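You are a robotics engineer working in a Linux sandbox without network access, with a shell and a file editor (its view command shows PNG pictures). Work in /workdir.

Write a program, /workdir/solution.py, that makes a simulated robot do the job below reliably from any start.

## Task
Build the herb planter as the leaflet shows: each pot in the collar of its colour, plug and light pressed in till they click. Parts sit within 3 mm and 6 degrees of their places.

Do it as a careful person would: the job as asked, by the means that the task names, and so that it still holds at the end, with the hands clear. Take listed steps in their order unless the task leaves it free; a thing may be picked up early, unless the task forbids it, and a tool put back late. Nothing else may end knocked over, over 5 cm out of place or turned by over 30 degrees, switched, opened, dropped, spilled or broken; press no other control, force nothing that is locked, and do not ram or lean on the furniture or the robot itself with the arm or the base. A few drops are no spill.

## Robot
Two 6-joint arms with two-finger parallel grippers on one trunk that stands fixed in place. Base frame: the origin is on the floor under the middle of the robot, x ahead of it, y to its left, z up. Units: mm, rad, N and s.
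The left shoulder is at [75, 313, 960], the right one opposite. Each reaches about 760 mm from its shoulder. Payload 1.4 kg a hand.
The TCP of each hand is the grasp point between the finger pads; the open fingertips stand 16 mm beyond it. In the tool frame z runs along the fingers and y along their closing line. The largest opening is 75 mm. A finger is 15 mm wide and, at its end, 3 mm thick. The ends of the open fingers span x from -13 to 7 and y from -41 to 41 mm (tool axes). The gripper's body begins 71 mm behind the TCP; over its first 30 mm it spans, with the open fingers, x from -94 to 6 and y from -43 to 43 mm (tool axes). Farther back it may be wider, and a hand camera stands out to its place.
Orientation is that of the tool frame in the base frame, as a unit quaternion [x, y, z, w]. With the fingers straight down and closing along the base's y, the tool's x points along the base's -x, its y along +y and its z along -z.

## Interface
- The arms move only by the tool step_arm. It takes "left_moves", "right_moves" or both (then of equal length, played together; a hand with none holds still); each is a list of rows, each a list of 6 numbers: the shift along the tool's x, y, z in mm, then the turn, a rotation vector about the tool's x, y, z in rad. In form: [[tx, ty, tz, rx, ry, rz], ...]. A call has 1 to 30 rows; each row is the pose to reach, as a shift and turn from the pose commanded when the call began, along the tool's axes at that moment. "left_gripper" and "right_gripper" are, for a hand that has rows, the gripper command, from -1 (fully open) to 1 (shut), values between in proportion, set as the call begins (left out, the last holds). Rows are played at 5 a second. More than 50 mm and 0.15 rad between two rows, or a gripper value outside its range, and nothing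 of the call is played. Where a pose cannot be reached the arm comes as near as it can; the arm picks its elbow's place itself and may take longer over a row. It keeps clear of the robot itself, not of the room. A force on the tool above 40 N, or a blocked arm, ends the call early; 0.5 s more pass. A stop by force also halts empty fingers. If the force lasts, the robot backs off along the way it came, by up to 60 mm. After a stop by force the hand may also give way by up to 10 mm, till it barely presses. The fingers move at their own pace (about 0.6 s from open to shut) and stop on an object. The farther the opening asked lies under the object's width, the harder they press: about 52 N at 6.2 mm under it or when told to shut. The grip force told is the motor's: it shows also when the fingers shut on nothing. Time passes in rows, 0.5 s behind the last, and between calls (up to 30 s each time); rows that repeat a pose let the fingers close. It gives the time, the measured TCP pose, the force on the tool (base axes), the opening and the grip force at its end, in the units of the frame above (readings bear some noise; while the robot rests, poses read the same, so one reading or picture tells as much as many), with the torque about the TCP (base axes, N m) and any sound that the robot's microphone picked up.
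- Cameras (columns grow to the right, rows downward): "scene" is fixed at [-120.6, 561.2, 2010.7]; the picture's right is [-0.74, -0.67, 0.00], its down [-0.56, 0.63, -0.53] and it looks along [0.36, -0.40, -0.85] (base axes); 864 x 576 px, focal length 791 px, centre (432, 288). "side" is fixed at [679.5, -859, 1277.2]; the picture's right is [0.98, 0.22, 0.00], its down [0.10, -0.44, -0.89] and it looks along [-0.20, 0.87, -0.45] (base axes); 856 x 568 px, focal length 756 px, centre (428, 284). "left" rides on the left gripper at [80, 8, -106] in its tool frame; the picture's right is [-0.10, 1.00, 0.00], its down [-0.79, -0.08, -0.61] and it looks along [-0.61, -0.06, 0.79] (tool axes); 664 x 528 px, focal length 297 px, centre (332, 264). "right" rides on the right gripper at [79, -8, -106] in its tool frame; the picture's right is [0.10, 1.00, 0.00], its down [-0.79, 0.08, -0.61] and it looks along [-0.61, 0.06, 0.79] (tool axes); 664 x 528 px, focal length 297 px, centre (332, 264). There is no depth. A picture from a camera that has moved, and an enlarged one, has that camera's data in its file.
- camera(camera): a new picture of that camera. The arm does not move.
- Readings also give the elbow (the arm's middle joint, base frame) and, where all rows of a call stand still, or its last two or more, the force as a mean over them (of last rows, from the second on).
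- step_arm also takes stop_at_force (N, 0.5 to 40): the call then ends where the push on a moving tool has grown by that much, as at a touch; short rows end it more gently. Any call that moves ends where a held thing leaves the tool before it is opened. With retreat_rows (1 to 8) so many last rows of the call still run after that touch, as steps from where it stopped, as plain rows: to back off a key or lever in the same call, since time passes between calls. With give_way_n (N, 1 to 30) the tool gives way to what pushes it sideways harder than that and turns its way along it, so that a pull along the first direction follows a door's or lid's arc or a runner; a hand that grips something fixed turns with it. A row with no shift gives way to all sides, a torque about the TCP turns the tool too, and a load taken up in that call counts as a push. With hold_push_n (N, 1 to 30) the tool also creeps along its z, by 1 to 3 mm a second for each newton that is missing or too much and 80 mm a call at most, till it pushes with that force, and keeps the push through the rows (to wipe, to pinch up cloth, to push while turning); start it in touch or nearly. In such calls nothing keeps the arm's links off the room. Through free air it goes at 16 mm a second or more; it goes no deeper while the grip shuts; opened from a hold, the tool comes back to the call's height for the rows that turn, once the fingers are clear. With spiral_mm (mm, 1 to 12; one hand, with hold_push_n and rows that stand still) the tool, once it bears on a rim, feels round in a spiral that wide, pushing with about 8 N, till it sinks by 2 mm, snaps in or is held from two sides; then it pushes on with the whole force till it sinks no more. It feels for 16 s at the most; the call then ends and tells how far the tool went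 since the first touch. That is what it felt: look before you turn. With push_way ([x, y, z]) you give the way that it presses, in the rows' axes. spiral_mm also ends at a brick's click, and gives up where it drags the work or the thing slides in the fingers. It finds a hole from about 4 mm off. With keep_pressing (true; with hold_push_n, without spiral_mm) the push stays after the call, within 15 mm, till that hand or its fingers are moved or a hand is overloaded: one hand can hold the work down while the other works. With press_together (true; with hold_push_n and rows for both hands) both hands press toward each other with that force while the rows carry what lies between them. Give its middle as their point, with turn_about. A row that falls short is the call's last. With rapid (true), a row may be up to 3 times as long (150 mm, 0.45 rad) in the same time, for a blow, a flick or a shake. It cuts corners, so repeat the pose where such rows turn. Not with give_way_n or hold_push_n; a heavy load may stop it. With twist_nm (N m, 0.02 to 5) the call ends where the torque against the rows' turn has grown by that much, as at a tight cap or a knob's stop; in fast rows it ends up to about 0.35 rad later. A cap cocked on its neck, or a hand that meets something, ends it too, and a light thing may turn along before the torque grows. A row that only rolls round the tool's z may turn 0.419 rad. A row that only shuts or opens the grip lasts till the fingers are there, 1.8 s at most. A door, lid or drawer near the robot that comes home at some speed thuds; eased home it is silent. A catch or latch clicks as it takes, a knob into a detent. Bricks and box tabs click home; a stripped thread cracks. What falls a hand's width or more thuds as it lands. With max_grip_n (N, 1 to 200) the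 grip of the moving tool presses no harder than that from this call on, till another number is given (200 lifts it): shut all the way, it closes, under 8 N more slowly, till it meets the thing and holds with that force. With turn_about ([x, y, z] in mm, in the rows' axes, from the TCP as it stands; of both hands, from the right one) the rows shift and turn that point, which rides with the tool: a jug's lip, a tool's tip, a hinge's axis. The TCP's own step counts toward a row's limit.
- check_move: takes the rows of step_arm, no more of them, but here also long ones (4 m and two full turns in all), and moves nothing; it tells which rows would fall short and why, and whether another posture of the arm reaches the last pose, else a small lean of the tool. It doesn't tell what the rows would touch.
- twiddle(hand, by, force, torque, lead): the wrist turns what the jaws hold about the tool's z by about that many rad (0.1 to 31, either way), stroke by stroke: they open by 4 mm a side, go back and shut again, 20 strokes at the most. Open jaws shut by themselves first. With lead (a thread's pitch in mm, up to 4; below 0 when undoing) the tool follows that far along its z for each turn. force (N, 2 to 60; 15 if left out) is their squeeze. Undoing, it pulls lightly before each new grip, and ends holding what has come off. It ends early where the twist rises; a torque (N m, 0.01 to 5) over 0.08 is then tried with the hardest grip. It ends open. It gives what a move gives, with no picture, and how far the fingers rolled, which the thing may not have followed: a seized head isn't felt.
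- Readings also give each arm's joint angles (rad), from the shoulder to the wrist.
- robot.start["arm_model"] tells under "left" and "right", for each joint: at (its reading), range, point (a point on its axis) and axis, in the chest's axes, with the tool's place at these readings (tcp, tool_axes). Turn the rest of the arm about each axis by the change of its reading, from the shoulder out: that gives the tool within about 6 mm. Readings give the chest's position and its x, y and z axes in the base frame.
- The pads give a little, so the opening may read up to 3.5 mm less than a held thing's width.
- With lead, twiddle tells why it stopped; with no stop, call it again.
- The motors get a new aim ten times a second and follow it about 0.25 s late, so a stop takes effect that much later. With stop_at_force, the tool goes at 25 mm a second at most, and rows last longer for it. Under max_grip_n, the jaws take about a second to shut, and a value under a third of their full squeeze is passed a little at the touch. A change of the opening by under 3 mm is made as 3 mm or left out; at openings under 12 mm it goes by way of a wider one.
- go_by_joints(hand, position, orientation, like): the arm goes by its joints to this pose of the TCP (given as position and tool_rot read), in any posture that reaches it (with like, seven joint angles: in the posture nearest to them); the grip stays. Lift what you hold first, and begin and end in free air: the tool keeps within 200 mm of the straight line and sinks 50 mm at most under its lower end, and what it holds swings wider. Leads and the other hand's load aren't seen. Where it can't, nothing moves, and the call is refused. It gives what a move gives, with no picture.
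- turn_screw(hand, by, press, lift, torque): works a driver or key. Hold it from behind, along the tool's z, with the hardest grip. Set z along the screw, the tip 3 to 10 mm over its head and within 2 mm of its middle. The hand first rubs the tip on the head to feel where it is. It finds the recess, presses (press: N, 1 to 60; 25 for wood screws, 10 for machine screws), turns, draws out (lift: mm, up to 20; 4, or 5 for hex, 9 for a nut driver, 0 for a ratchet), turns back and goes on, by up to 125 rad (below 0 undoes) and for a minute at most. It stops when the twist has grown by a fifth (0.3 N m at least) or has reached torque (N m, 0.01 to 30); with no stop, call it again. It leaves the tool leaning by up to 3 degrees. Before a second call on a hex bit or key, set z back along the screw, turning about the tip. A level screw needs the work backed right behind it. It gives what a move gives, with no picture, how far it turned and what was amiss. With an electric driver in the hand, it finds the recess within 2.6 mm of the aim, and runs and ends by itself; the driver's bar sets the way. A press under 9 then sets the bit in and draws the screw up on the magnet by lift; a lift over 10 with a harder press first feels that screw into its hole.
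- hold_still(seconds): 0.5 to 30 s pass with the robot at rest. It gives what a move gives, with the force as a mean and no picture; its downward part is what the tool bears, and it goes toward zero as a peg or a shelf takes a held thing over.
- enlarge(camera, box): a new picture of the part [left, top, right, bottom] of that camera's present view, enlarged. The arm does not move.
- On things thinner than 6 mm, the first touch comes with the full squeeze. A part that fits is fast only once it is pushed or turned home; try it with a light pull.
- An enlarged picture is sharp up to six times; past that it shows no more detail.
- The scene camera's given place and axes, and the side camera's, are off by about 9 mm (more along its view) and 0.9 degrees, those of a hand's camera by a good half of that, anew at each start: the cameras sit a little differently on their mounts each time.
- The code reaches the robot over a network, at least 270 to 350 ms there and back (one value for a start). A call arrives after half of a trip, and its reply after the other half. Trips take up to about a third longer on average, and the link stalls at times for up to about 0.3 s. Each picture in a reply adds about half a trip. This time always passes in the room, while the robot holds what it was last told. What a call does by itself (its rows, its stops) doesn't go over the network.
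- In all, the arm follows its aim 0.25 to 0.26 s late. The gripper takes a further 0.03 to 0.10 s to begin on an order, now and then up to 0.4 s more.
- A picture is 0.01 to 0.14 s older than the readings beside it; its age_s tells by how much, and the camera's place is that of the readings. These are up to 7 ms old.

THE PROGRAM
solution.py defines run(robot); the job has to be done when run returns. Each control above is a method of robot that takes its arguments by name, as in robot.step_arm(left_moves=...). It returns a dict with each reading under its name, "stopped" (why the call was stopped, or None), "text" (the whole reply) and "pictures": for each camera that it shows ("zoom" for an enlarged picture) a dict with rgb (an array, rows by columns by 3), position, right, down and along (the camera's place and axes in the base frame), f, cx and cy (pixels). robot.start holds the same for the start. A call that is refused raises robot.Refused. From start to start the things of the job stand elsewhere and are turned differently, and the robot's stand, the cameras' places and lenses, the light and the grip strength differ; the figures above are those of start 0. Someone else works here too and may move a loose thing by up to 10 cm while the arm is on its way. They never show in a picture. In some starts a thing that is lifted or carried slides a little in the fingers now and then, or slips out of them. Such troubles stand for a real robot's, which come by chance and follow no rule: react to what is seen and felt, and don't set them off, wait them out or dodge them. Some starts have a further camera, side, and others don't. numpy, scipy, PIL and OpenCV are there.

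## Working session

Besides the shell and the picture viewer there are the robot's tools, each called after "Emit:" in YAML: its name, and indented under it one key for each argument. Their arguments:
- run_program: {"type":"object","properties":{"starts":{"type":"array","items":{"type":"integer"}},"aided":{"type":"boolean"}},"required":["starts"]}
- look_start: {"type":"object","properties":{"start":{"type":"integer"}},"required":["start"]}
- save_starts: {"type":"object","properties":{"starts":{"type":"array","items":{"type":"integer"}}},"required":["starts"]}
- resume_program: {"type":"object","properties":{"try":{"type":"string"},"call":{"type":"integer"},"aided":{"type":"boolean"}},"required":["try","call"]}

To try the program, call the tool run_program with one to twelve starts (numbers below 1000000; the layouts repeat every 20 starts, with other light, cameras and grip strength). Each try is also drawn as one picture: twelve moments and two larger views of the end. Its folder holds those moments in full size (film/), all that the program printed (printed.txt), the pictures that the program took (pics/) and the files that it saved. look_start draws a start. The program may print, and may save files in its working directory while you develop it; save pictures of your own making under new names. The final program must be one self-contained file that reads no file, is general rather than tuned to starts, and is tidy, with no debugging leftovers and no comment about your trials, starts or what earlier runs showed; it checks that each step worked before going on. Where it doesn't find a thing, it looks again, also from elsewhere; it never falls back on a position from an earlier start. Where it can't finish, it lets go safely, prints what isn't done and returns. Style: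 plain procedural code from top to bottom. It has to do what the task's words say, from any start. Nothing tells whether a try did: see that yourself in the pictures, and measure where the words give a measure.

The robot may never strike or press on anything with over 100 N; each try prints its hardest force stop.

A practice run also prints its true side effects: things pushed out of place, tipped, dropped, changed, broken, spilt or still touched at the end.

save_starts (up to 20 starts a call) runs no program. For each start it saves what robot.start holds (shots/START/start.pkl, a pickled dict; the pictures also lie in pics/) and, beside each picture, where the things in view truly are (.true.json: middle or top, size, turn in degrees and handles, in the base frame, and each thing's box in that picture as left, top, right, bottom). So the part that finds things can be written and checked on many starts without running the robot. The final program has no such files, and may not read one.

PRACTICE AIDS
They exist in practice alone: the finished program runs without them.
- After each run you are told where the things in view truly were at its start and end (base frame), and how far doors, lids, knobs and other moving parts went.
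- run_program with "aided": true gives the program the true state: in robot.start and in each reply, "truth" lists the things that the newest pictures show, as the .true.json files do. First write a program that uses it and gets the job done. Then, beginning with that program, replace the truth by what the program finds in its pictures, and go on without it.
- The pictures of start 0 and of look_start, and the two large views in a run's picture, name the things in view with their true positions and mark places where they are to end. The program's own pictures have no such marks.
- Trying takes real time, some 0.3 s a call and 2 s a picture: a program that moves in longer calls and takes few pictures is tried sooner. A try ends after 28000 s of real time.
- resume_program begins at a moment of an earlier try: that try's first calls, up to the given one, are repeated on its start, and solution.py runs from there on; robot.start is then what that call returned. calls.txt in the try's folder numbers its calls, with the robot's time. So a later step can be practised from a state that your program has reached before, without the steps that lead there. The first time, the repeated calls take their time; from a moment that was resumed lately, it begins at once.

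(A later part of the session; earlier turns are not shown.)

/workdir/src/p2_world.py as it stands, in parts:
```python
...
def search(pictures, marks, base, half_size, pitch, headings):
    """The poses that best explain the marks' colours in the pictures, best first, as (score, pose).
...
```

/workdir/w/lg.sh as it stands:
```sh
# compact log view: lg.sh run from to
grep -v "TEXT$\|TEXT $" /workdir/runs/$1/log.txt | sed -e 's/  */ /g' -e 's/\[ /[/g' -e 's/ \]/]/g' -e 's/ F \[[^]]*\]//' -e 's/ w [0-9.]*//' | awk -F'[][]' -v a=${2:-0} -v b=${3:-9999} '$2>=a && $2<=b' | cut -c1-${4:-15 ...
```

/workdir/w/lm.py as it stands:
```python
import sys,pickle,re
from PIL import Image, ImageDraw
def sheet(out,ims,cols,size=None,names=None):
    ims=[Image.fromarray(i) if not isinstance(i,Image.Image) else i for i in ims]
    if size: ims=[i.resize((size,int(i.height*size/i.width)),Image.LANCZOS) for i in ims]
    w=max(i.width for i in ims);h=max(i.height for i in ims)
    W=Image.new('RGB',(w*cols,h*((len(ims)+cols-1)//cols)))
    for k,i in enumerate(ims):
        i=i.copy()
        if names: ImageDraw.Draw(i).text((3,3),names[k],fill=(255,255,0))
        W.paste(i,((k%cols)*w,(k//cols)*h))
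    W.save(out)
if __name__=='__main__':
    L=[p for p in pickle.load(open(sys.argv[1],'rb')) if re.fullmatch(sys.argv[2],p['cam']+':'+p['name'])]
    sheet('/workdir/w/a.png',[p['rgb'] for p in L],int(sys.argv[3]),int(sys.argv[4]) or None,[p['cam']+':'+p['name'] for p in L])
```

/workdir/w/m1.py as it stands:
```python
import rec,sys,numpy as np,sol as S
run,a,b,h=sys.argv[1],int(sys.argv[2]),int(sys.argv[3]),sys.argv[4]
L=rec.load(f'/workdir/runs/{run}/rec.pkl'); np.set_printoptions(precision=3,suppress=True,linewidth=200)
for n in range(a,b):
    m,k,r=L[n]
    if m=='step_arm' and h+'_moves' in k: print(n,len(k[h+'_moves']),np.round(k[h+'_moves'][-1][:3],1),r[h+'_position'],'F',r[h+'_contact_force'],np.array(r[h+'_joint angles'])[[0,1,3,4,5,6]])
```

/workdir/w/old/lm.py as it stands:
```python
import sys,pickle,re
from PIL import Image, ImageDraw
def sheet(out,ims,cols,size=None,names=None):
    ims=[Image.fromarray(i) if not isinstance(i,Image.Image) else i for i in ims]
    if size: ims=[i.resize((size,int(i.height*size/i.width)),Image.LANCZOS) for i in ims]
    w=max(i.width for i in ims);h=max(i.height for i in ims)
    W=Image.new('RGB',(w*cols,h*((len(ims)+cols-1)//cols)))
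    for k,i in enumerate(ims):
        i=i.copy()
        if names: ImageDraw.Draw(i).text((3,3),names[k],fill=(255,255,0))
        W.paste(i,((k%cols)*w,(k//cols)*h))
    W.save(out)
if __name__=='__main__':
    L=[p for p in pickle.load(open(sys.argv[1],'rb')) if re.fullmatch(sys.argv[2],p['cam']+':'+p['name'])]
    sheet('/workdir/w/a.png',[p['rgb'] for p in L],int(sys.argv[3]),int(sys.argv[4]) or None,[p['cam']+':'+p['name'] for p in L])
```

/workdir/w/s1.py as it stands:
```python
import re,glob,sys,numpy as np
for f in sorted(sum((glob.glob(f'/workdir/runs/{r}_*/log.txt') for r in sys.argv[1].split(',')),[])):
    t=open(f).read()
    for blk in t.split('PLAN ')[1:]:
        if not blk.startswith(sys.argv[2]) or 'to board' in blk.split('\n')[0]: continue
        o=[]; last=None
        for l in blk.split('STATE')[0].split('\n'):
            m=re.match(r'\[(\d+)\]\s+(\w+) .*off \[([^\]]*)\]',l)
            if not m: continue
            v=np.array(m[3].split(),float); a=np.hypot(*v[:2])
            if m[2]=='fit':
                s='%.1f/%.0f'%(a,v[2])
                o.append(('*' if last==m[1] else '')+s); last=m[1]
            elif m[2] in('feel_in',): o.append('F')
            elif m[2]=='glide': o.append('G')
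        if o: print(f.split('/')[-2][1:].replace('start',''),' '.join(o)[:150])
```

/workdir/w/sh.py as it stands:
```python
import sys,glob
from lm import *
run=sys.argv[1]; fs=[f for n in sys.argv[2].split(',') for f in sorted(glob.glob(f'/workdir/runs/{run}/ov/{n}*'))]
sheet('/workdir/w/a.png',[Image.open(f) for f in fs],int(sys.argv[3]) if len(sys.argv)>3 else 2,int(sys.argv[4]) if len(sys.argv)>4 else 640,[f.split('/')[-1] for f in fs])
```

Emit:
run_program:
  starts: [106,92,49,57,112,113,114,115,116,117,118,119]

```text
start 106: the program ran to its end; ended at 1529 s after 610 calls; force stops 0; side effects: none; picture: runs/046_start106/film.png
truly, at the start (base frame, mm): pot deck middle [550.0, 175.0, 780.0], turned 0.0 degrees; basil net pot middle [430.0, -400.0, 791.0], turned -90.0 degrees; thyme net pot middle [425.0, 280.0, 791.0], turned -90.0 degrees; chive net pot middle [430.0, -315.0, 791.0], turned -90.0 degrees; parsley net pot middle [510.0, 280.0, 791.0], turned -90.0 degrees; water gauge middle [585.0, 280.0, 806.0], turned -90.0 degrees; filler plug middle [505.0, -320.0, 772.0], turned -90.0 degrees; planter light middle [597.0, -360.0, 851.0], turned -90.0 degrees; planter board middle [550.0, -70.0, 778.0], turned -90.0 degrees; herb trough middle [590.0, -70.0, 796.0], turned -90.0 degrees
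truly, at the end (base frame, mm): pot deck middle [579.0, -69.0, 830.0], turned -90.0 degrees; basil net pot middle [581.0, 55.0, 822.0], turned 8.0 degrees; thyme net pot middle [580.0, -10.0, 822.0], turned -76.0 degrees; chive net pot middle [580.0, -75.0, 822.0], turned -26.0 degrees; parsley net pot middle [579.0, -140.0, 822.0], turned -97.0 degrees; water gauge middle [600.0, -203.0, 831.0], turned -154.0 degrees; filler plug middle [559.0, -202.0, 835.0], turned -91.0 degrees; planter light middle [605.0, -70.0, 887.0], turned -90.0 degrees
truly, parts that move: nutcracker lever turns from -95 (shut) to 0 (open) degrees: -95 at the start, -95 to -95 on the way, -95 at the end
[610] The planter is built.
real s 2400 cpu 210

start 92: the program ran to its end; ended at 1681 s after 681 calls; force stops 0; side effects: none; picture: runs/046_start92/film.png
truly, at the start (base frame, mm): pot deck middle [550.0, 175.0, 780.0], turned 0.0 degrees; basil net pot middle [430.0, -400.0, 791.0], turned -90.0 degrees; thyme net pot middle [425.0, 280.0, 791.0], turned -90.0 degrees; chive net pot middle [430.0, -315.0, 791.0], turned -90.0 degrees; parsley net pot middle [510.0, 280.0, 791.0], turned -90.0 degrees; water gauge middle [585.0, 280.0, 806.0], turned -90.0 degrees; filler plug middle [505.0, -320.0, 772.0], turned -90.0 degrees; planter light middle [597.0, -360.0, 851.0], turned -90.0 degrees
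truly, at the end (base frame, mm): pot deck middle [581.0, -69.0, 830.0], turned -90.0 degrees; basil net pot middle [580.0, 56.0, 822.0], turned -68.0 degrees; thyme net pot middle [581.0, -9.0, 822.0], turned -168.0 degrees; chive net pot middle [581.0, -74.0, 822.0], turned -59.0 degrees; parsley net pot middle [581.0, -139.0, 822.0], turned -145.0 degrees; water gauge middle [602.0, -202.0, 831.0], turned -157.0 degrees; filler plug middle [561.0, -202.0, 835.0], turned -91.0 degrees; planter light middle [605.0, -70.0, 887.0], turned -90.0 degrees
truly, parts that move: nutcracker lever turns from -95 (shut) to 0 (open) degrees: -95 at the start, -95 to -95 on the way, -95 at the end
[681] The planter is built.
real s 2644 cpu 218

start 49: the program ran to its end; ended at 1562 s after 628 calls; force stops 0; side effects: none; picture: runs/046_start49/film.png
truly, at the start (base frame, mm): pot deck middle [550.0, 175.0, 780.0], turned 0.0 degrees; basil net pot middle [430.0, -400.0, 791.0], turned -90.0 degrees; thyme net pot middle [425.0, 280.0, 791.0], turned -90.0 degrees; chive net pot middle [430.0, -315.0, 791.0], turned -90.0 degrees; parsley net pot middle [510.0, 280.0, 791.0], turned -90.0 degrees; water gauge middle [585.0, 280.0, 806.0], turned -90.0 degrees; filler plug middle [505.0, -320.0, 772.0], turned -90.0 degrees; planter light middle [597.0, -360.0, 851.0], turned -90.0 degrees
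truly, at the end (base frame, mm): pot deck middle [578.0, -70.0, 830.0], turned -90.0 degrees; basil net pot middle [578.0, 55.0, 822.0], turned 20.0 degrees; thyme net pot middle [578.0, -11.0, 822.0], turned -154.0 degrees; chive net pot middle [578.0, -76.0, 822.0], turned -59.0 degrees; parsley net pot middle [578.0, -141.0, 822.0], turned -109.0 degrees; water gauge middle [599.0, -204.0, 831.0], turned 173.0 degrees; filler plug middle [558.0, -204.0, 835.0], turned -90.0 degrees; planter light middle [604.0, -70.0, 887.0], turned -90.0 degrees
truly, parts that move: nutcracker lever turns from -95 (shut) to 0 (open) degrees: -95 at the start, -95 to -95 on the way, -95 at the end
[158] Trouble: the right arm fell short: stopped in row 10 (right hand): the held thing left the tool; the commanded pose is now the measured one
[367] Trouble: the gauge is not where it was
[628] The planter is built.
real s 2415 cpu 210

start 57: the program ran to its end; ended at 1491 s after 630 calls; force stops 0; side effects: none; picture: runs/046_start57/film.png
truly, at the start (base frame, mm): pot deck middle [550.0, 175.0, 780.0], turned 0.0 degrees; basil net pot middle [430.0, -400.0, 791.0], turned -90.0 degrees; thyme net pot middle [425.0, 280.0, 791.0], turned -90.0 degrees; chive net pot middle [430.0, -315.0, 791.0], turned -90.0 degrees; parsley net pot middle [510.0, 280.0, 791.0], turned -90.0 degrees; water gauge middle [585.0, 280.0, 806.0], turned -90.0 degrees; filler plug middle [505.0, -320.0, 772.0], turned -90.0 degrees; planter light middle [597.0, -360.0, 851.0], turned -90.0 degrees
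truly, at the end (base frame, mm): pot deck middle [579.0, -70.0, 830.0], turned -90.0 degrees; basil net pot middle [580.0, 55.0, 822.0], turned -67.0 degrees; thyme net pot middle [580.0, -11.0, 822.0], turned -77.0 degrees; chive net pot middle [579.0, -75.0, 822.0], turned -45.0 degrees; parsley net pot middle [580.0, -140.0, 822.0], turned -104.0 degrees; water gauge middle [600.0, -203.0, 831.0], turned -150.0 degrees; filler plug middle [560.0, -203.0, 835.0], turned -90.0 degrees; planter light middle [605.0, -71.0, 887.0], turned -89.0 degrees
truly, parts that move: nutcracker lever turns from -95 (shut) to 0 (open) degrees: -95 at the start, -95 to -95 on the way, -95 at the end
[630] The planter is built.
real s 2330 cpu 200

start 112: the program ran to its end; ended at 1425 s after 592 calls; force stops 0; side effects: none; picture: runs/046_start112/film.png
truly, at the start (base frame, mm): pot deck middle [550.0, 175.0, 780.0], turned 0.0 degrees; basil net pot middle [430.0, -400.0, 791.0], turned -90.0 degrees; thyme net pot middle [425.0, 280.0, 791.0], turned -90.0 degrees; chive net pot middle [430.0, -315.0, 791.0], turned -90.0 degrees; parsley net pot middle [510.0, 280.0, 791.0], turned -90.0 degrees; water gauge middle [585.0, 280.0, 806.0], turned -90.0 degrees; filler plug middle [505.0, -320.0, 772.0], turned -90.0 degrees; planter light middle [597.0, -360.0, 851.0], turned -90.0 degrees; planter board middle [550.0, -70.0, 778.0], turned -90.0 degrees; herb trough middle [590.0, -70.0, 796.0], turned -90.0 degrees
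truly, at the end (base frame, mm): pot deck middle [580.0, -71.0, 830.0], turned -90.0 degrees; basil net pot middle [580.0, 55.0, 822.0], turned -68.0 degrees; thyme net pot middle [580.0, -11.0, 822.0], turned -173.0 degrees; chive net pot middle [580.0, -76.0, 822.0], turned -67.0 degrees; parsley net pot middle [580.0, -141.0, 822.0], turned -97.0 degrees; water gauge middle [601.0, -203.0, 831.0], turned -157.0 degrees; filler plug middle [560.0, -204.0, 835.0], turned -90.0 degrees; planter light middle [605.0, -70.0, 887.0], turned -90.0 degrees
truly, parts that move: hand coffee mill crank turns from 0 (shut) to 360 (open) degrees: 0 at the start, 0 to 0 on the way, 0 at the end; nutcracker lever turns from -95 (shut) to 0 (open) degrees: -95 at the start, -95 to -95 on the way, -95 at the end
[592] The planter is built.
real s 2337 cpu 197

start 113: the program ran to its end; ended at 1339 s after 558 calls; force stops 0; side effects: none; picture: runs/046_start113/film.png
truly, at the start (base frame, mm): pot deck middle [550.0, 175.0, 780.0], turned 0.0 degrees; basil net pot middle [430.0, -400.0, 791.0], turned -90.0 degrees; thyme net pot middle [425.0, 280.0, 791.0], turned -90.0 degrees; chive net pot middle [430.0, -315.0, 791.0], turned -90.0 degrees; parsley net pot middle [510.0, 280.0, 791.0], turned -90.0 degrees; water gauge middle [585.0, 280.0, 806.0], turned -90.0 degrees; filler plug middle [505.0, -320.0, 772.0], turned -90.0 degrees; planter light middle [597.0, -360.0, 851.0], turned -90.0 degrees; planter board middle [550.0, -70.0, 778.0], turned -90.0 degrees; herb trough middle [590.0, -70.0, 796.0], turned -90.0 degrees
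truly, at the end (base frame, mm): pot deck middle [580.0, -70.0, 830.0], turned -90.0 degrees; basil net pot middle [580.0, 56.0, 822.0], turned -60.0 degrees; thyme net pot middle [581.0, -10.0, 822.0], turned -75.0 degrees; chive net pot middle [580.0, -75.0, 822.0], turned -60.0 degrees; parsley net pot middle [581.0, -140.0, 822.0], turned -165.0 degrees; water gauge middle [602.0, -202.0, 831.0], turned -150.0 degrees; filler plug middle [561.0, -203.0, 835.0], turned -91.0 degrees; planter light middle [605.0, -70.0, 887.0], turned -90.0 degrees
truly, parts that move: nutcracker lever turns from -95 (shut) to 0 (open) degrees: -95 at the start, -95 to -95 on the way, -95 at the end
[558] The planter is built.
real s 2178 cpu 192

start 114: the program ran to its end; ended at 1485 s after 604 calls; force stops 0; side effects: none; picture: runs/046_start114/film.png
truly, at the start (base frame, mm): pot deck middle [550.0, 175.0, 780.0], turned 0.0 degrees; basil net pot middle [430.0, -400.0, 791.0], turned -90.0 degrees; thyme net pot middle [425.0, 280.0, 791.0], turned -90.0 degrees; chive net pot middle [430.0, -315.0, 791.0], turned -90.0 degrees; parsley net pot middle [510.0, 280.0, 791.0], turned -90.0 degrees; water gauge middle [585.0, 280.0, 806.0], turned -90.0 degrees; filler plug middle [505.0, -320.0, 772.0], turned -90.0 degrees; planter light middle [597.0, -360.0, 851.0], turned -90.0 degrees
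truly, at the end (base frame, mm): pot deck middle [578.0, -69.0, 830.0], turned -89.0 degrees; basil net pot middle [576.0, 56.0, 822.0], turned -59.0 degrees; thyme net pot middle [577.0, -10.0, 822.0], turned -74.0 degrees; chive net pot middle [578.0, -75.0, 822.0], turned -59.0 degrees; parsley net pot middle [579.0, -140.0, 822.0], turned -96.0 degrees; water gauge middle [600.0, -202.0, 831.0], turned -156.0 degrees; filler plug middle [560.0, -202.0, 835.0], turned -89.0 degrees; planter light middle [603.0, -70.0, 887.0], turned -89.0 degrees
truly, parts that move: nutcracker lever turns from -95 (shut) to 0 (open) degrees: -95 at the start, -95 to -95 on the way, -95 at the end
[604] The planter is built.
real s 2348 cpu 201

start 115: the program ran to its end; ended at 1426 s after 607 calls; force stops 0; side effects: none; picture: runs/046_start115/film.png
truly, at the start (base frame, mm): pot deck middle [550.0, 175.0, 780.0], turned 0.0 degrees; basil net pot middle [430.0, -400.0, 791.0], turned -90.0 degrees; thyme net pot middle [425.0, 280.0, 791.0], turned -90.0 degrees; chive net pot middle [430.0, -315.0, 791.0], turned -90.0 degrees; parsley net pot middle [510.0, 280.0, 791.0], turned -90.0 degrees; water gauge middle [585.0, 280.0, 806.0], turned -90.0 degrees; filler plug middle [505.0, -320.0, 772.0], turned -90.0 degrees; planter light middle [597.0, -360.0, 851.0], turned -90.0 degrees
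truly, at the end (base frame, mm): pot deck middle [580.0, -71.0, 830.0], turned -90.0 degrees; basil net pot middle [579.0, 55.0, 822.0], turned 11.0 degrees; thyme net pot middle [580.0, -11.0, 822.0], turned -157.0 degrees; chive net pot middle [580.0, -76.0, 822.0], turned -17.0 degrees; parsley net pot middle [580.0, -141.0, 822.0], turned -142.0 degrees; water gauge middle [602.0, -204.0, 831.0], turned -157.0 degrees; filler plug middle [561.0, -204.0, 835.0], turned -82.0 degrees; planter light middle [605.0, -70.0, 887.0], turned -90.0 degrees
truly, parts that move: nutcracker lever turns from -95 (shut) to 0 (open) degrees: -95 at the start, -95 to -95 on the way, -95 at the end
[607] The planter is built.
real s 2286 cpu 206

start 116: the program ran to its end; ended at 1374 s after 576 calls; force stops 0; side effects: none; picture: runs/046_start116/film.png
truly, at the start (base frame, mm): pot deck middle [550.0, 175.0, 780.0], turned 0.0 degrees; basil net pot middle [430.0, -400.0, 791.0], turned -90.0 degrees; thyme net pot middle [425.0, 280.0, 791.0], turned -90.0 degrees; chive net pot middle [430.0, -315.0, 791.0], turned -90.0 degrees; parsley net pot middle [510.0, 280.0, 791.0], turned -90.0 degrees; water gauge middle [585.0, 280.0, 806.0], turned -90.0 degrees; filler plug middle [505.0, -320.0, 772.0], turned -90.0 degrees; planter light middle [597.0, -360.0, 851.0], turned -90.0 degrees
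truly, at the end (base frame, mm): pot deck middle [579.0, -71.0, 830.0], turned -90.0 degrees; basil net pot middle [578.0, 55.0, 822.0], turned 8.0 degrees; thyme net pot middle [580.0, -11.0, 822.0], turned -82.0 degrees; chive net pot middle [579.0, -75.0, 822.0], turned -15.0 degrees; parsley net pot middle [579.0, -140.0, 822.0], turned -105.0 degrees; water gauge middle [600.0, -204.0, 831.0], turned -152.0 degrees; filler plug middle [559.0, -204.0, 835.0], turned -91.0 degrees; planter light middle [604.0, -70.0, 887.0], turned -91.0 degrees
truly, parts that move: nutcracker lever turns from -95 (shut) to 0 (open) degrees: -95 at the start, -95 to -95 on the way, -95 at the end
[576] The planter is built.
real s 2235 cpu 201

start 117: the program ran to its end; ended at 1670 s after 691 calls; force stops 0; side effects: none; picture: runs/046_start117/film.png
truly, at the start (base frame, mm): pot deck middle [550.0, 175.0, 780.0], turned 0.0 degrees; basil net pot middle [430.0, -400.0, 791.0], turned -90.0 degrees; thyme net pot middle [425.0, 280.0, 791.0], turned -90.0 degrees; chive net pot middle [430.0, -315.0, 791.0], turned -90.0 degrees; parsley net pot middle [510.0, 280.0, 791.0], turned -90.0 degrees; water gauge middle [585.0, 280.0, 806.0], turned -90.0 degrees; filler plug middle [505.0, -320.0, 772.0], turned -90.0 degrees; planter light middle [597.0, -360.0, 851.0], turned -90.0 degrees; planter board middle [550.0, -70.0, 778.0], turned -90.0 degrees; herb trough middle [590.0, -70.0, 796.0], turned -90.0 degrees
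truly, at the end (base frame, mm): pot deck middle [580.0, -71.0, 830.0], turned -90.0 degrees; basil net pot middle [580.0, 54.0, 822.0], turned -67.0 degrees; thyme net pot middle [579.0, -11.0, 822.0], turned -91.0 degrees; chive net pot middle [580.0, -76.0, 822.0], turned -52.0 degrees; parsley net pot middle [580.0, -141.0, 822.0], turned -142.0 degrees; water gauge middle [601.0, -204.0, 831.0], turned -148.0 degrees; filler plug middle [560.0, -204.0, 835.0], turned -91.0 degrees; planter light middle [605.0, -70.0, 887.0], turned -90.0 degrees
truly, parts that move: nutcracker lever turns from -95 (shut) to 0 (open) degrees: -95 at the start, -95 to -95 on the way, -95 at the end
[691] The planter is built.
real s 2582 cpu 233

start 118: the program ran to its end; ended at 1380 s after 584 calls; force stops 0; side effects: none; picture: runs/046_start118/film.png
truly, at the start (base frame, mm): pot deck middle [550.0, 175.0, 780.0], turned 0.0 degrees; basil net pot middle [430.0, -400.0, 791.0], turned -90.0 degrees; thyme net pot middle [425.0, 280.0, 791.0], turned -90.0 degrees; chive net pot middle [430.0, -315.0, 791.0], turned -90.0 degrees; parsley net pot middle [510.0, 280.0, 791.0], turned -90.0 degrees; water gauge middle [585.0, 280.0, 806.0], turned -90.0 degrees; filler plug middle [505.0, -320.0, 772.0], turned -90.0 degrees; planter light middle [597.0, -360.0, 851.0], turned -90.0 degrees
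truly, at the end (base frame, mm): pot deck middle [579.0, -70.0, 830.0], turned -90.0 degrees; basil net pot middle [580.0, 55.0, 822.0], turned -67.0 degrees; thyme net pot middle [580.0, -11.0, 822.0], turned -75.0 degrees; chive net pot middle [579.0, -76.0, 822.0], turned -60.0 degrees; parsley net pot middle [580.0, -140.0, 822.0], turned -97.0 degrees; water gauge middle [600.0, -203.0, 831.0], turned -150.0 degrees; filler plug middle [559.0, -203.0, 835.0], turned -53.0 degrees; planter light middle [605.0, -70.0, 887.0], turned -90.0 degrees
truly, parts that move: nutcracker lever turns from -95 (shut) to 0 (open) degrees: -95 at the start, -95 to -95 on the way, -95 at the end
[451] Trouble: the plug is not where it was
[584] The planter is built.
real s 2214 cpu 205

start 119: the program ran to its end; ended at 1311 s after 561 calls; force stops 0; side effects: none; picture: runs/046_start119/film.png
truly, at the start (base frame, mm): pot deck middle [550.0, 175.0, 780.0], turned 0.0 degrees; basil net pot middle [430.0, -400.0, 791.0], turned -90.0 degrees; thyme net pot middle [425.0, 280.0, 791.0], turned -90.0 degrees; chive net pot middle [430.0, -315.0, 791.0], turned -90.0 degrees; parsley net pot middle [510.0, 280.0, 791.0], turned -90.0 degrees; water gauge middle [585.0, 280.0, 806.0], turned -90.0 degrees; filler plug middle [505.0, -320.0, 772.0], turned -90.0 degrees; planter light middle [597.0, -360.0, 851.0], turned -90.0 degrees
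truly, at the end (base frame, mm): pot deck middle [579.0, -69.0, 830.0], turned -90.0 degrees; basil net pot middle [579.0, 57.0, 822.0], turned 8.0 degrees; thyme net pot middle [580.0, -9.0, 822.0], turned -75.0 degrees; chive net pot middle [580.0, -74.0, 822.0], turned -11.0 degrees; parsley net pot middle [580.0, -139.0, 822.0], turned -152.0 degrees; water gauge middle [601.0, -202.0, 831.0], turned -142.0 degrees; filler plug middle [560.0, -202.0, 835.0], turned -90.0 degrees; planter light middle [604.0, -70.0, 887.0], turned -90.0 degrees
truly, parts that move: nutcracker lever turns from -95 (shut) to 0 (open) degrees: -95 at the start, -95 to -95 on the way, -95 at the end
[561] The planter is built.
real s 2130 cpu 177
```

```bash
cd /workdir/w; sh lg.sh 046_start49 352 378 130 | sed 's/ d[LR] .*//' | grep -v "travel\|tro:" ; sh lg.sh 046_start118 440 462 130 | sed 's/ d[LR] .*//' | grep -v "travel\|tro:"; python s1.py 046 light | cut -c1-200; grep -c PLAN ../runs/046*/log.txt | tr '\n' ' '
```

```text
[352] STOCK done: ['deck', 'parsl', 'chive', 'thyme', 'basil']
[352] PLAN gauge left w12 | head -4 lean 36 | head -38 lean 35 to board t 1269
[354] grip l (30,) 29.6 0.2
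[357] fit lesc dec:0/0/0 gau:64/113/8 at [589.5 279.7 760.7 2.6 1. -90.2]
[358] glide l miss [7. 2.1 8.5] 
[361] settle l miss [0.9 0. 0.4] 
[363] fit lesc dec:0/0/0 gau:58/113/7 at [589.7 279.9 760.9 2.7 1. -90.2]
[364] glide l miss [1.3 -0.6 2.1] 
[366] settle l miss [0.1 -0.2 1.] 
[367] fit le dec:0/0/0 gau:13/75/12 at [589.6 279.8 760.8 2.7 1. -90.2]
[367] PRINT Trouble: the gauge is not where it was
[367] STATE 367
[374] fit scsclerisi gau:72/91/0
[374] FIND gauge True [588.3 278.5 761. 1.2 1. -90.2]
[374] STOCK done: ['deck', 'parsl', 'chive', 'thyme', 'basil']
[374] PLAN gauge left w12 | head 31 lean 36 | head -38 lean 35 to board t 1336
[376] grip l (30,) 29.6 0.0
[441] grip r (44.6,) 44.9 0.0
[444] fit risc dec:20/34/0 plu:101/104/0 at [504.4 -317.5 757.6 -0.6 -0.2 -90.1]
[445] glide r miss [3.1 -0.2 4.] 
[449] settle r miss [-0.3 1.1 -1.6] 
[451] fit risc dec:22/34/0 plu:0/113/113 at [504.4 -317.5 757.6 -0.6 -0.2 -90.1]
[451] PRINT Trouble: the plug is not where it was
[451] STATE 451
[458] fit scsclerisi plu:78/79/0
[458] FIND plug True [476.3 -397.2 757.3 0. -0. -90.1]
[458] STOCK done: ['deck', 'parsl', 'chive', 'thyme', 'basil', 'gauge']
[458] PLAN plug right w27 | head -30 lean 25 | head 0 lean 25 to deck t 1669
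[460] grip r (44.6,) 44.9 0.0
46_106 0.4/58 1.4/42 F 1.7/32 G 11.0/29 *0.0/31 0.1/-0
46_112 5.5/62 0.8/43 F 0.3/22 G 0.8/2 0.2/-0
46_113 7.8/61 1.2/42 F 1.0/21 G 1.6/2 0.3/0
46_114 1.7/58 1.6/42 F 0.7/20 G 0.4/2 0.0/-0
46_115 3.1/58 1.5/43 F 0.5/22 G 0.5/1 0.2/-0
46_116 1.8/56 1.4/45 F 0.4/22 G 0.4/2 0.2/0
46_117 9.2/58 1.1/41 F 0.7/18 G 0.5/1 0.1/-0
46_118 4.9/60 1.3/43 F 0.4/22 G 0.4/1 0.3/-0
46_119 3.3/60 1.9/44 F 0.6/23 G 0.3/1 0.2/-0
46_49 2.6/57 0.4/44 F 0.5/26 G 0.5/2 0.3/-0
46_57 3.4/60 0.6/45 *8.2/42 G 0.7/42 F 1.2/22 G 0.4/3 0.2/-0
46_92 0.3/61 1.9/47 2.8/36 2.5/46 F 0.6/21 G 0.6/1 0.3/-0
../runs/046_start106/log.txt:9 ../runs/046_start112/log.txt:9 ../runs/046_start113/log.txt:9 ../runs/046_start114/log.txt:9 ../runs/046_start115/log.txt:10 ../runs/046_start116/log.txt:9 ../runs/046_start117/log.txt:11 ../runs/046_start118/log.txt:10 ../runs/046_start119/log.txt:9 ../runs/046_start49/log.txt:11 ../runs/046_start57/log.txt:10 ../runs/046_start92/log.txt:10 
```

View /workdir/runs/046_start114/film.png

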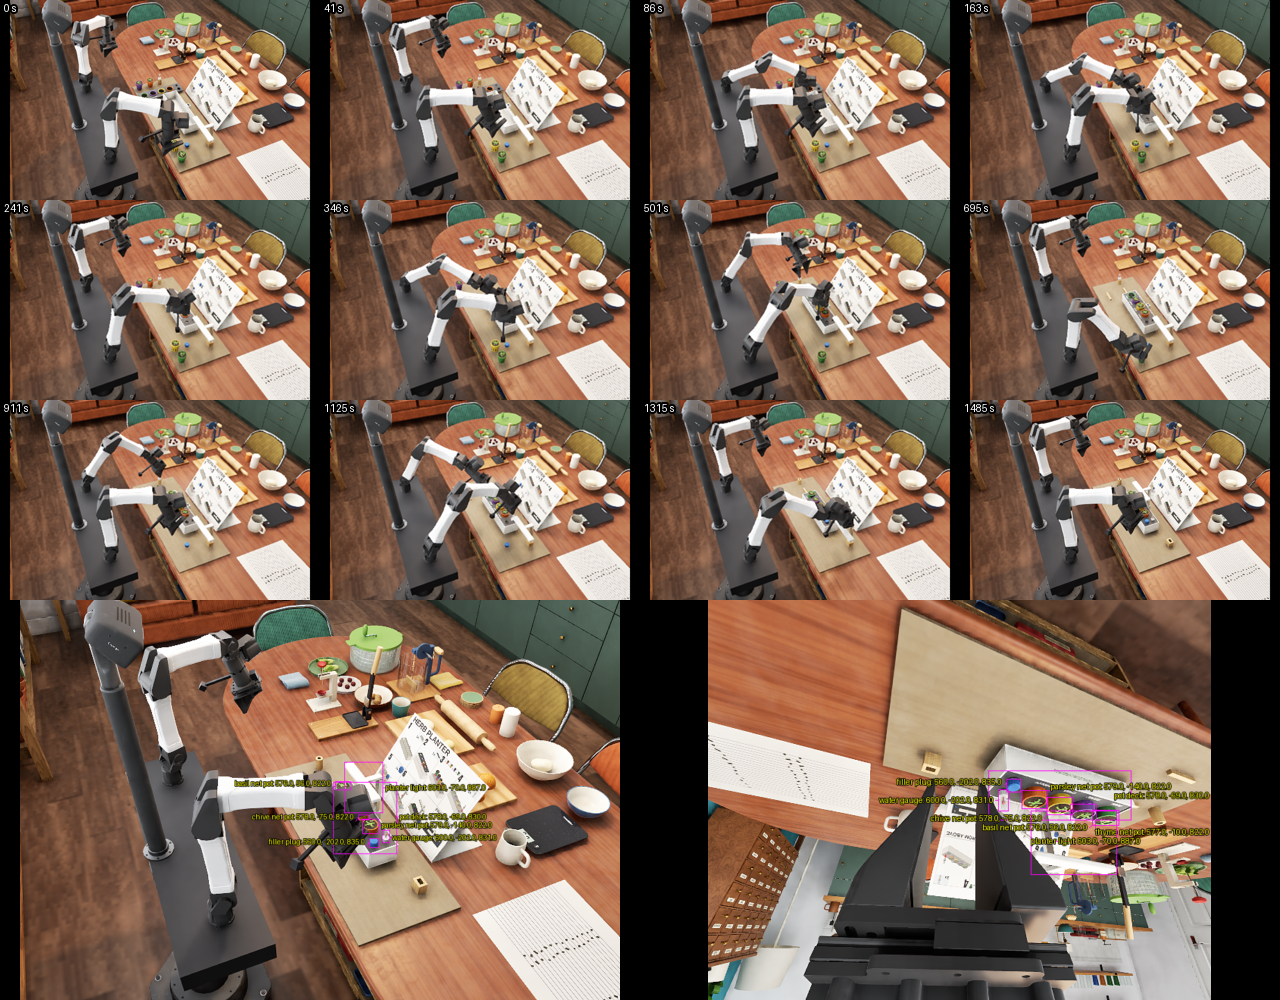

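```bash
cd /workdir/w; grep "PLAN\|STOCK" ../runs/046_start117/log.txt | cut -c1-110; for p in parsley chive thyme basil; do python s1.py 045,046 $p | grep -o "G [0-9.]*/[0-9-]* [^G]*G" | awk -F'[/ ]' '{printf "%s ",$3}'; echo; done; python s1.py 045,046 gauge | grep -o "F [0-9.]*/[0-9-]*" | awk -F/ '{printf "%s ",$2}'; echo; python s1.py 045,046 plug | grep -o "F [0-9.]*/[0-9-]*" | awk -F/ '{printf "%s ",$2}'; echo;  sh lg.sh 046_start106 585 610 150 | sed 's/ d[LR] .*//' | tail -16
```

```text
[16] STOCK done: []
[16] PLAN deck left w52 | head 14 lean 25 | head -75 lean 25 to board t 70
[75] STOCK done: []
[75] PLAN deck right w52 | head 22 lean 30 | head 23 lean 30 to trough t 281
[136] STOCK done: ['deck']
[136] PLAN parsley pot left w51 | head 15 lean 65 | head -38 lean 65 to deck t 515
[198] STOCK done: ['deck', 'parsl']
[198] PLAN chive pot right w51 | head -0 lean 35 | head 37 lean 35 to deck t 713
[261] STOCK done: ['deck', 'parsl', 'chive']
[261] PLAN thyme pot left w51 | head -37 lean 45 | head -30 lean 45 to deck t 940
[319] STOCK done: ['deck', 'parsl', 'chive']
[319] PLAN thyme pot right w51 | head 56 lean 46 | head 52 lean 50 to deck t 1160
[378] STOCK done: ['deck', 'parsl', 'chive', 'thyme']
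[378] PLAN basil pot right w51 | head 30 lean 50 | head 52 lean 50 to deck t 1384
[441] STOCK done: ['deck', 'parsl', 'chive', 'thyme', 'basil']
[441] PLAN gauge left w12 | head -7 lean 35 | head -38 lean 35 to board t 1619
[499] STOCK done: ['deck', 'parsl', 'chive', 'thyme', 'basil']
[499] PLAN gauge right w12 | head 38 lean 35 | head 7 lean 35 to deck t 1806
[560] STOCK done: ['deck', 'parsl', 'chive', 'thyme', 'basil', 'gauge']
[560] PLAN plug right w27 | head -1 lean 35 | head 0 lean 35 to deck t 2028
[624] STOCK done: ['deck', 'parsl', 'chive', 'thyme', 'basil', 'gauge', 'plug']
[624] PLAN light right w20 | head -0 lean 62 | head -0 lean 60 to trough t 2308
[689] STOCK done: ['deck', 'parsl', 'chive', 'thyme', 'basil', 'gauge', 'plug', 'light']
33 36 42 41 38 35 30 34 34 32 36 37 36 31 35 35 38 36 36 34 33 38 37 38 
33 34 31 34 36 30 34 33 34 33 38 29 33 30 34 37 36 35 36 38 36 35 35 36 
54 34 60 32 32 30 34 33 33 37 34 35 37 34 32 36 33 38 32 30 66 34 33 33 35 34 
30 30 37 31 31 35 35 38 34 33 34 32 39 30 38 30 36 31 32 34 34 33 31 36 
36 39 37 39 36 37 39 37 37 39 38 38 35 34 39 35 40 38 39 36 40 37 38 36 37 
2 2 2 2 8 2 2 3 3 2 2 4 2 2 4 2 2 4 2 2 2 3 2 2 2 
[596] grip r (26.6,) 26.6 0.1
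[597] glide r miss [-0.2 1.8 -11.6] 
[601] fit leriscsi tro:356/357/0 lig:283/453/0 off [-0.1 -0.1 -0.2 0. 0.1 -0.]
[601] STATE 601
[602] travel l miss [6.9 0.7 6.7] 
[603] travel r miss [9.7 -1.2 12.1] 
[608] fit sc tro:49/49/0 
[608] fit sc tro:62/62/0 
[608] fit le tro:81/121/3
[608] fit ri tro:46/57/1
[608] fit si tro:110/112/0 
[608] STOCK done: ['deck', 'parsl', 'chive', 'thyme', 'basil', 'gauge', 'plug', 'light']
[608] STATE 608
[609] travel l miss [3.5 -0.4 4.2] 
[610] travel r miss [7.9 -1.5 11.3] 
[610] PRINT The planter is built.
```

```bash
cd /workdir/w; sh lg.sh 046_start117 290 345 150 | sed 's/ d[LR] .*//' | grep -v "tro:" | head -40; sh lg.sh 046_start106 574 596 150 | sed 's/ d[LR] .*//'; python m1.py 046_start106 576 596 right | cut -c1-120
```

```text
[290] fit leriscsi dec:698/763/3 thy:327/371/19 off [-2.2 -2.5 66.2 -0.6 0. 0.1]
[291] settle l miss [-0.5 0.3 0.5] off [-0.4 -0.3 53.4 -0.1 0.1 -0.1] 
[295] fit leriscsi dec:647/748/4 thy:351/399/20 off [0.4 -0. 54.3 0.1 0. -0.2]
[296] glide l miss [-0.4 1.2 -1.6] off [-1.4 -0.2 31.4 -0.2 0.1 0.] 
[300] fit leriscsi dec:567/620/3 thy:260/314/29 off [-1.5 -0.5 30.1 0.2 0.3 0.]
[301] glide l miss [-0.2 -0.3 3.1] off [0.5 0.1 0.1 0.3 -0.2 0.] 
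[305] fit leriscsi dec:437/481/1 thy:182/237/28 off [0.1 -0.2 0.3 -0.3 0.1 0.1]
[306] glide l miss [-0.2 0.1 0.5] 
[307] grip l (57.9,) 57.9 0.1
[308] glide l miss [1.6 1.2 0.6] 
[312] fit leriscsi dec:560/601/3 thy:277/325/33 off [-0.3 -0.2 0.1 -0.2 0. 0.1]
[312] STATE 312
[313] travel l miss [5.9 -0.8 2.3] 
[314] travel r miss [5.1 1.2 0.2] 
[319] fit scsclerisi thy:0/0/0
[319] fit scsclerisi thy:0/0/0
[319] fit scsclerisi thy:0/0/0
[319] fit scsclerisi thy:64/144/44
[319] fit scsclerisi thy:30/72/14
[319] fit scsclerisi thy:42/135/60
[319] fit scsclerisi thy:70/145/43
[319] fit scsclerisi thy:8/18/3
[319] fit scsclerisi thy:16/57/26
[319] fit scsclerisi thy:8/18/3
[319] fit scsclerisi thy:22/48/11
[319] FIND thyme pot True [579.9 -8.4 791.8 -1. 5.7 -0.2]
[319] STOCK done: ['deck', 'parsl', 'chive']
[319] PLAN thyme pot right w51 | head 56 lean 46 | head 52 lean 50 to deck t 1160
[320] travel l miss [3. 0. 1.1] 
[321] grip r (68.9,) 68.5 0.1
[322] travel r miss [0. -2.1 8.9] 
[324] fit risc dec:154/182/1 thy:82/158/14 off [-3.4 0.5 -0.4 -0.5 3.8 0.1]
[325] glide r miss [4. 1. 8.2] 
[328] settle r miss [0.4 -0.1 1.1] 
[330] fit risc dec:175/191/1 thy:60/109/19 off [-2.2 0.3 -0.6 -0.5 2.7 0.1]
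[331] glide r miss [-0.1 0.7 3.6] 
[332] settle r miss [-0.1 0.6 0.2] 
[333] fit ri dec:103/122/0 thy:44/96/17 off [-2. 0.4 -0.5 -0.5 2.5 0.1]
[335] settle r miss [-0. 0.8 0.4] 
[336] grip r (0, 7) 50.6 5.3
[575] fit lescsi tro:401/401/0 lig:141/144/0 off [0.1 0.4 58.1 -0. -1.1 3.1]
[577] settle r miss [-0.4 -0.5 -0.9] off [0. -1.2 42.1 -0.3 0.1 0.1] 
[580] fit lescsi tro:378/378/0 lig:154/172/0 off [-0.5 -1.3 42.3 -0.3 0.3 0.2]
[582] feel_in r miss [-1.3 -0.5 -3.8] off [2.1 -2.3 30.7 -0.4 -0.5 -0.1] 
[585] fit lescsi tro:372/372/0 lig:144/164/0 off [1.7 -0.3 32.4 -0.1 0.8 0.3]
[586] glide r miss [1.9 -2.1 32.9] off [1.6 12.5 30.8 3.5 0.2 -0.2] 
[589] fit lescsi tro:350/361/0 lig:51/190/0 off [1.3 10.9 29.4 2.4 -0.2 -0.2]
[589] fit lescsi tro:365/366/0 lig:140/172/0 off [-0. -0. 31.2 -0.4 -0. -2.9]
[594] TEXT heard: snap
[594] TEXT stopped in row 14 (right hand): the arm was blocked; the commanded pose is now the measured one
[594] PRESSED {'plug', 'light'}
[595] glide r miss [2.8 -0.9 1.8] 
[596] grip r (26.6,) 26.6 0.1
576 15 [14.  -3.9  6.6] [629.9, -69.2, 1031.9] F [-1.7, -0.3, -1.3] [0.473 0.641 1.138 0.298 1.997 0.349]
577 13 [-0.1  0.5  0.8] [630.9, -69.3, 1029.3] F [-3.8, -2.6, -3.5] [0.471 0.648 1.127 0.307 1.99  0.349]
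581 30 [ 21.7 -14.4   1.7] [631.1, -72.4, 1019.8] F [6.6, 3.2, 1.6] [0.471 0.649 1.162 0.276 2.007 0.34 ]
582 3 [ 4.5 10.   5.4] [630.2, -69.2, 1018.3] F [-3.2, -2.7, -2.6] [0.476 0.651 1.166 0.271 2.005 0.344]
586 24 [16.5  4.2 12.6] [631.8, -67.7, 1016.5] F [-6.6, -3.1, 2.6] [0.489 0.63  1.257 0.14  2.044 0.321]
590 12 [-31.    0.4 -13.2] [629.9, -66.6, 1019.1] F [-7.4, -3.8, -3.7] [0.494 0.623 1.262 0.136 2.049 0.319]
591 16 [-1.8  1.8 -2.6] [630.7, -66.9, 1024.1] F [-0.5, -0.4, -2.0] [0.492 0.616 1.258 0.134 2.047 0.316]
592 19 [-6.2 -0.1 -1.6] [628.9, -68.4, 1019.2] F [-2.0, -0.3, -2.8] [0.489 0.616 1.265 0.145 2.04  0.311]
593 19 [ 5.3 -2.6  0.4] [625.8, -66.3, 995.6] F [2.0, -0.4, -3.5] [0.489 0.641 1.283 0.154 2.007 0.3  ]
594 22 [25.   0.9  6.3] [629.2, -65.1, 981.8] F [-10.8, -8.1, 3.6] [0.482 0.649 1.333 0.075 1.984 0.293]
595 7 [-13.1   1.7  -3.1] [631.5, -66.0, 983.6] F [-4.4, -3.7, -0.2] [0.478 0.66  1.304 0.098 1.983 0.297]
```

```bash
cd /workdir/w; python - <<'E'
import glob,re
for f in sorted(glob.glob('/workdir/runs/04[56]*/log.txt')):
    t=open(f).read(); t=t[t.rindex('PLAN light'):]; t=t[:t.index('PRESSED')] if 'PRESSED' in t else t[:6000]
    o=''
    for l in t.split('\n'):
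        m=re.search(r'off \[([^\]]*)\]',l)
        if not m: continue
        v=[float(x) for x in m.group(1).split()]
        if ' fit ' in l: o+=' %.1f/%.0f'%(v[5],v[2])
        elif 'feel_in' in l: o+=' F'
    print(f.split('/')[-2][1:].replace('start',''),o[:150])
E
python sh.py 046_start117 319_0 3 520
```

```text
45_102  0.3/59 0.2/44 -0.0/47 F 0.2/18 0.1/1
45_103  0.5/60 0.0/44 F -0.0/22 0.4/3
45_104  0.5/62 -0.1/44 -0.0/47 -0.2/41 F 0.1/20 0.0/1
45_105  0.1/63 0.1/44 F 0.1/23 0.2/2
45_106  0.7/59 0.1/42 2.6/34
45_107  0.3/60 -0.3/43 0.1/48 -0.2/43 F 0.1/25 0.3/2
45_108  1.3/62 0.8/43 0.8/42 0.8/43 F 1.0/32 0.9/29 1.0/26
45_109  0.5/61 -0.1/42 0.2/42 F -0.0/20 0.4/2
45_110  0.1/59 0.3/42 -0.1/46 F 0.2/22 0.2/3
45_111  0.8/60 0.0/44 -0.2/42 -0.2/43 F -0.2/22 0.1/20 0.2/3
45_74  0.4/55 0.3/39 F 0.1/24 0.2/-1
45_92  1.4/62 1.4/62 0.2/46 -0.6/39 -0.1/39 0.1/56 -0.1/53 0.2/35 -0.2/49
46_106  3.1/58 0.2/42 F 0.3/32 -0.2/29 -2.9/31
46_112  0.7/62 0.0/43 F -0.1/22 0.1/2
46_113  0.7/61 -0.1/42 F 0.2/21 0.3/2
46_114  0.0/58 0.2/42 F -0.0/20 0.1/2
46_115  0.2/58 -0.2/43 F 0.2/22 0.2/1
46_116  0.7/56 0.1/45 F -0.4/22 -0.0/2
46_117  0.8/58 -0.1/41 F -0.0/18 0.0/1
46_118  0.7/60 -0.3/43 F 0.5/22 0.1/1
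46_119  0.3/60 0.1/44 F 0.0/23 0.0/1
46_49  0.5/57 0.2/44 F 0.0/26 -0.1/2
46_57  0.4/60 0.4/45 -0.8/42 0.2/42 F 0.1/22 0.3/3
46_92  0.5/61 -0.1/47 -0.1/36 0.1/46 F 0.1/21 0.1/1
```

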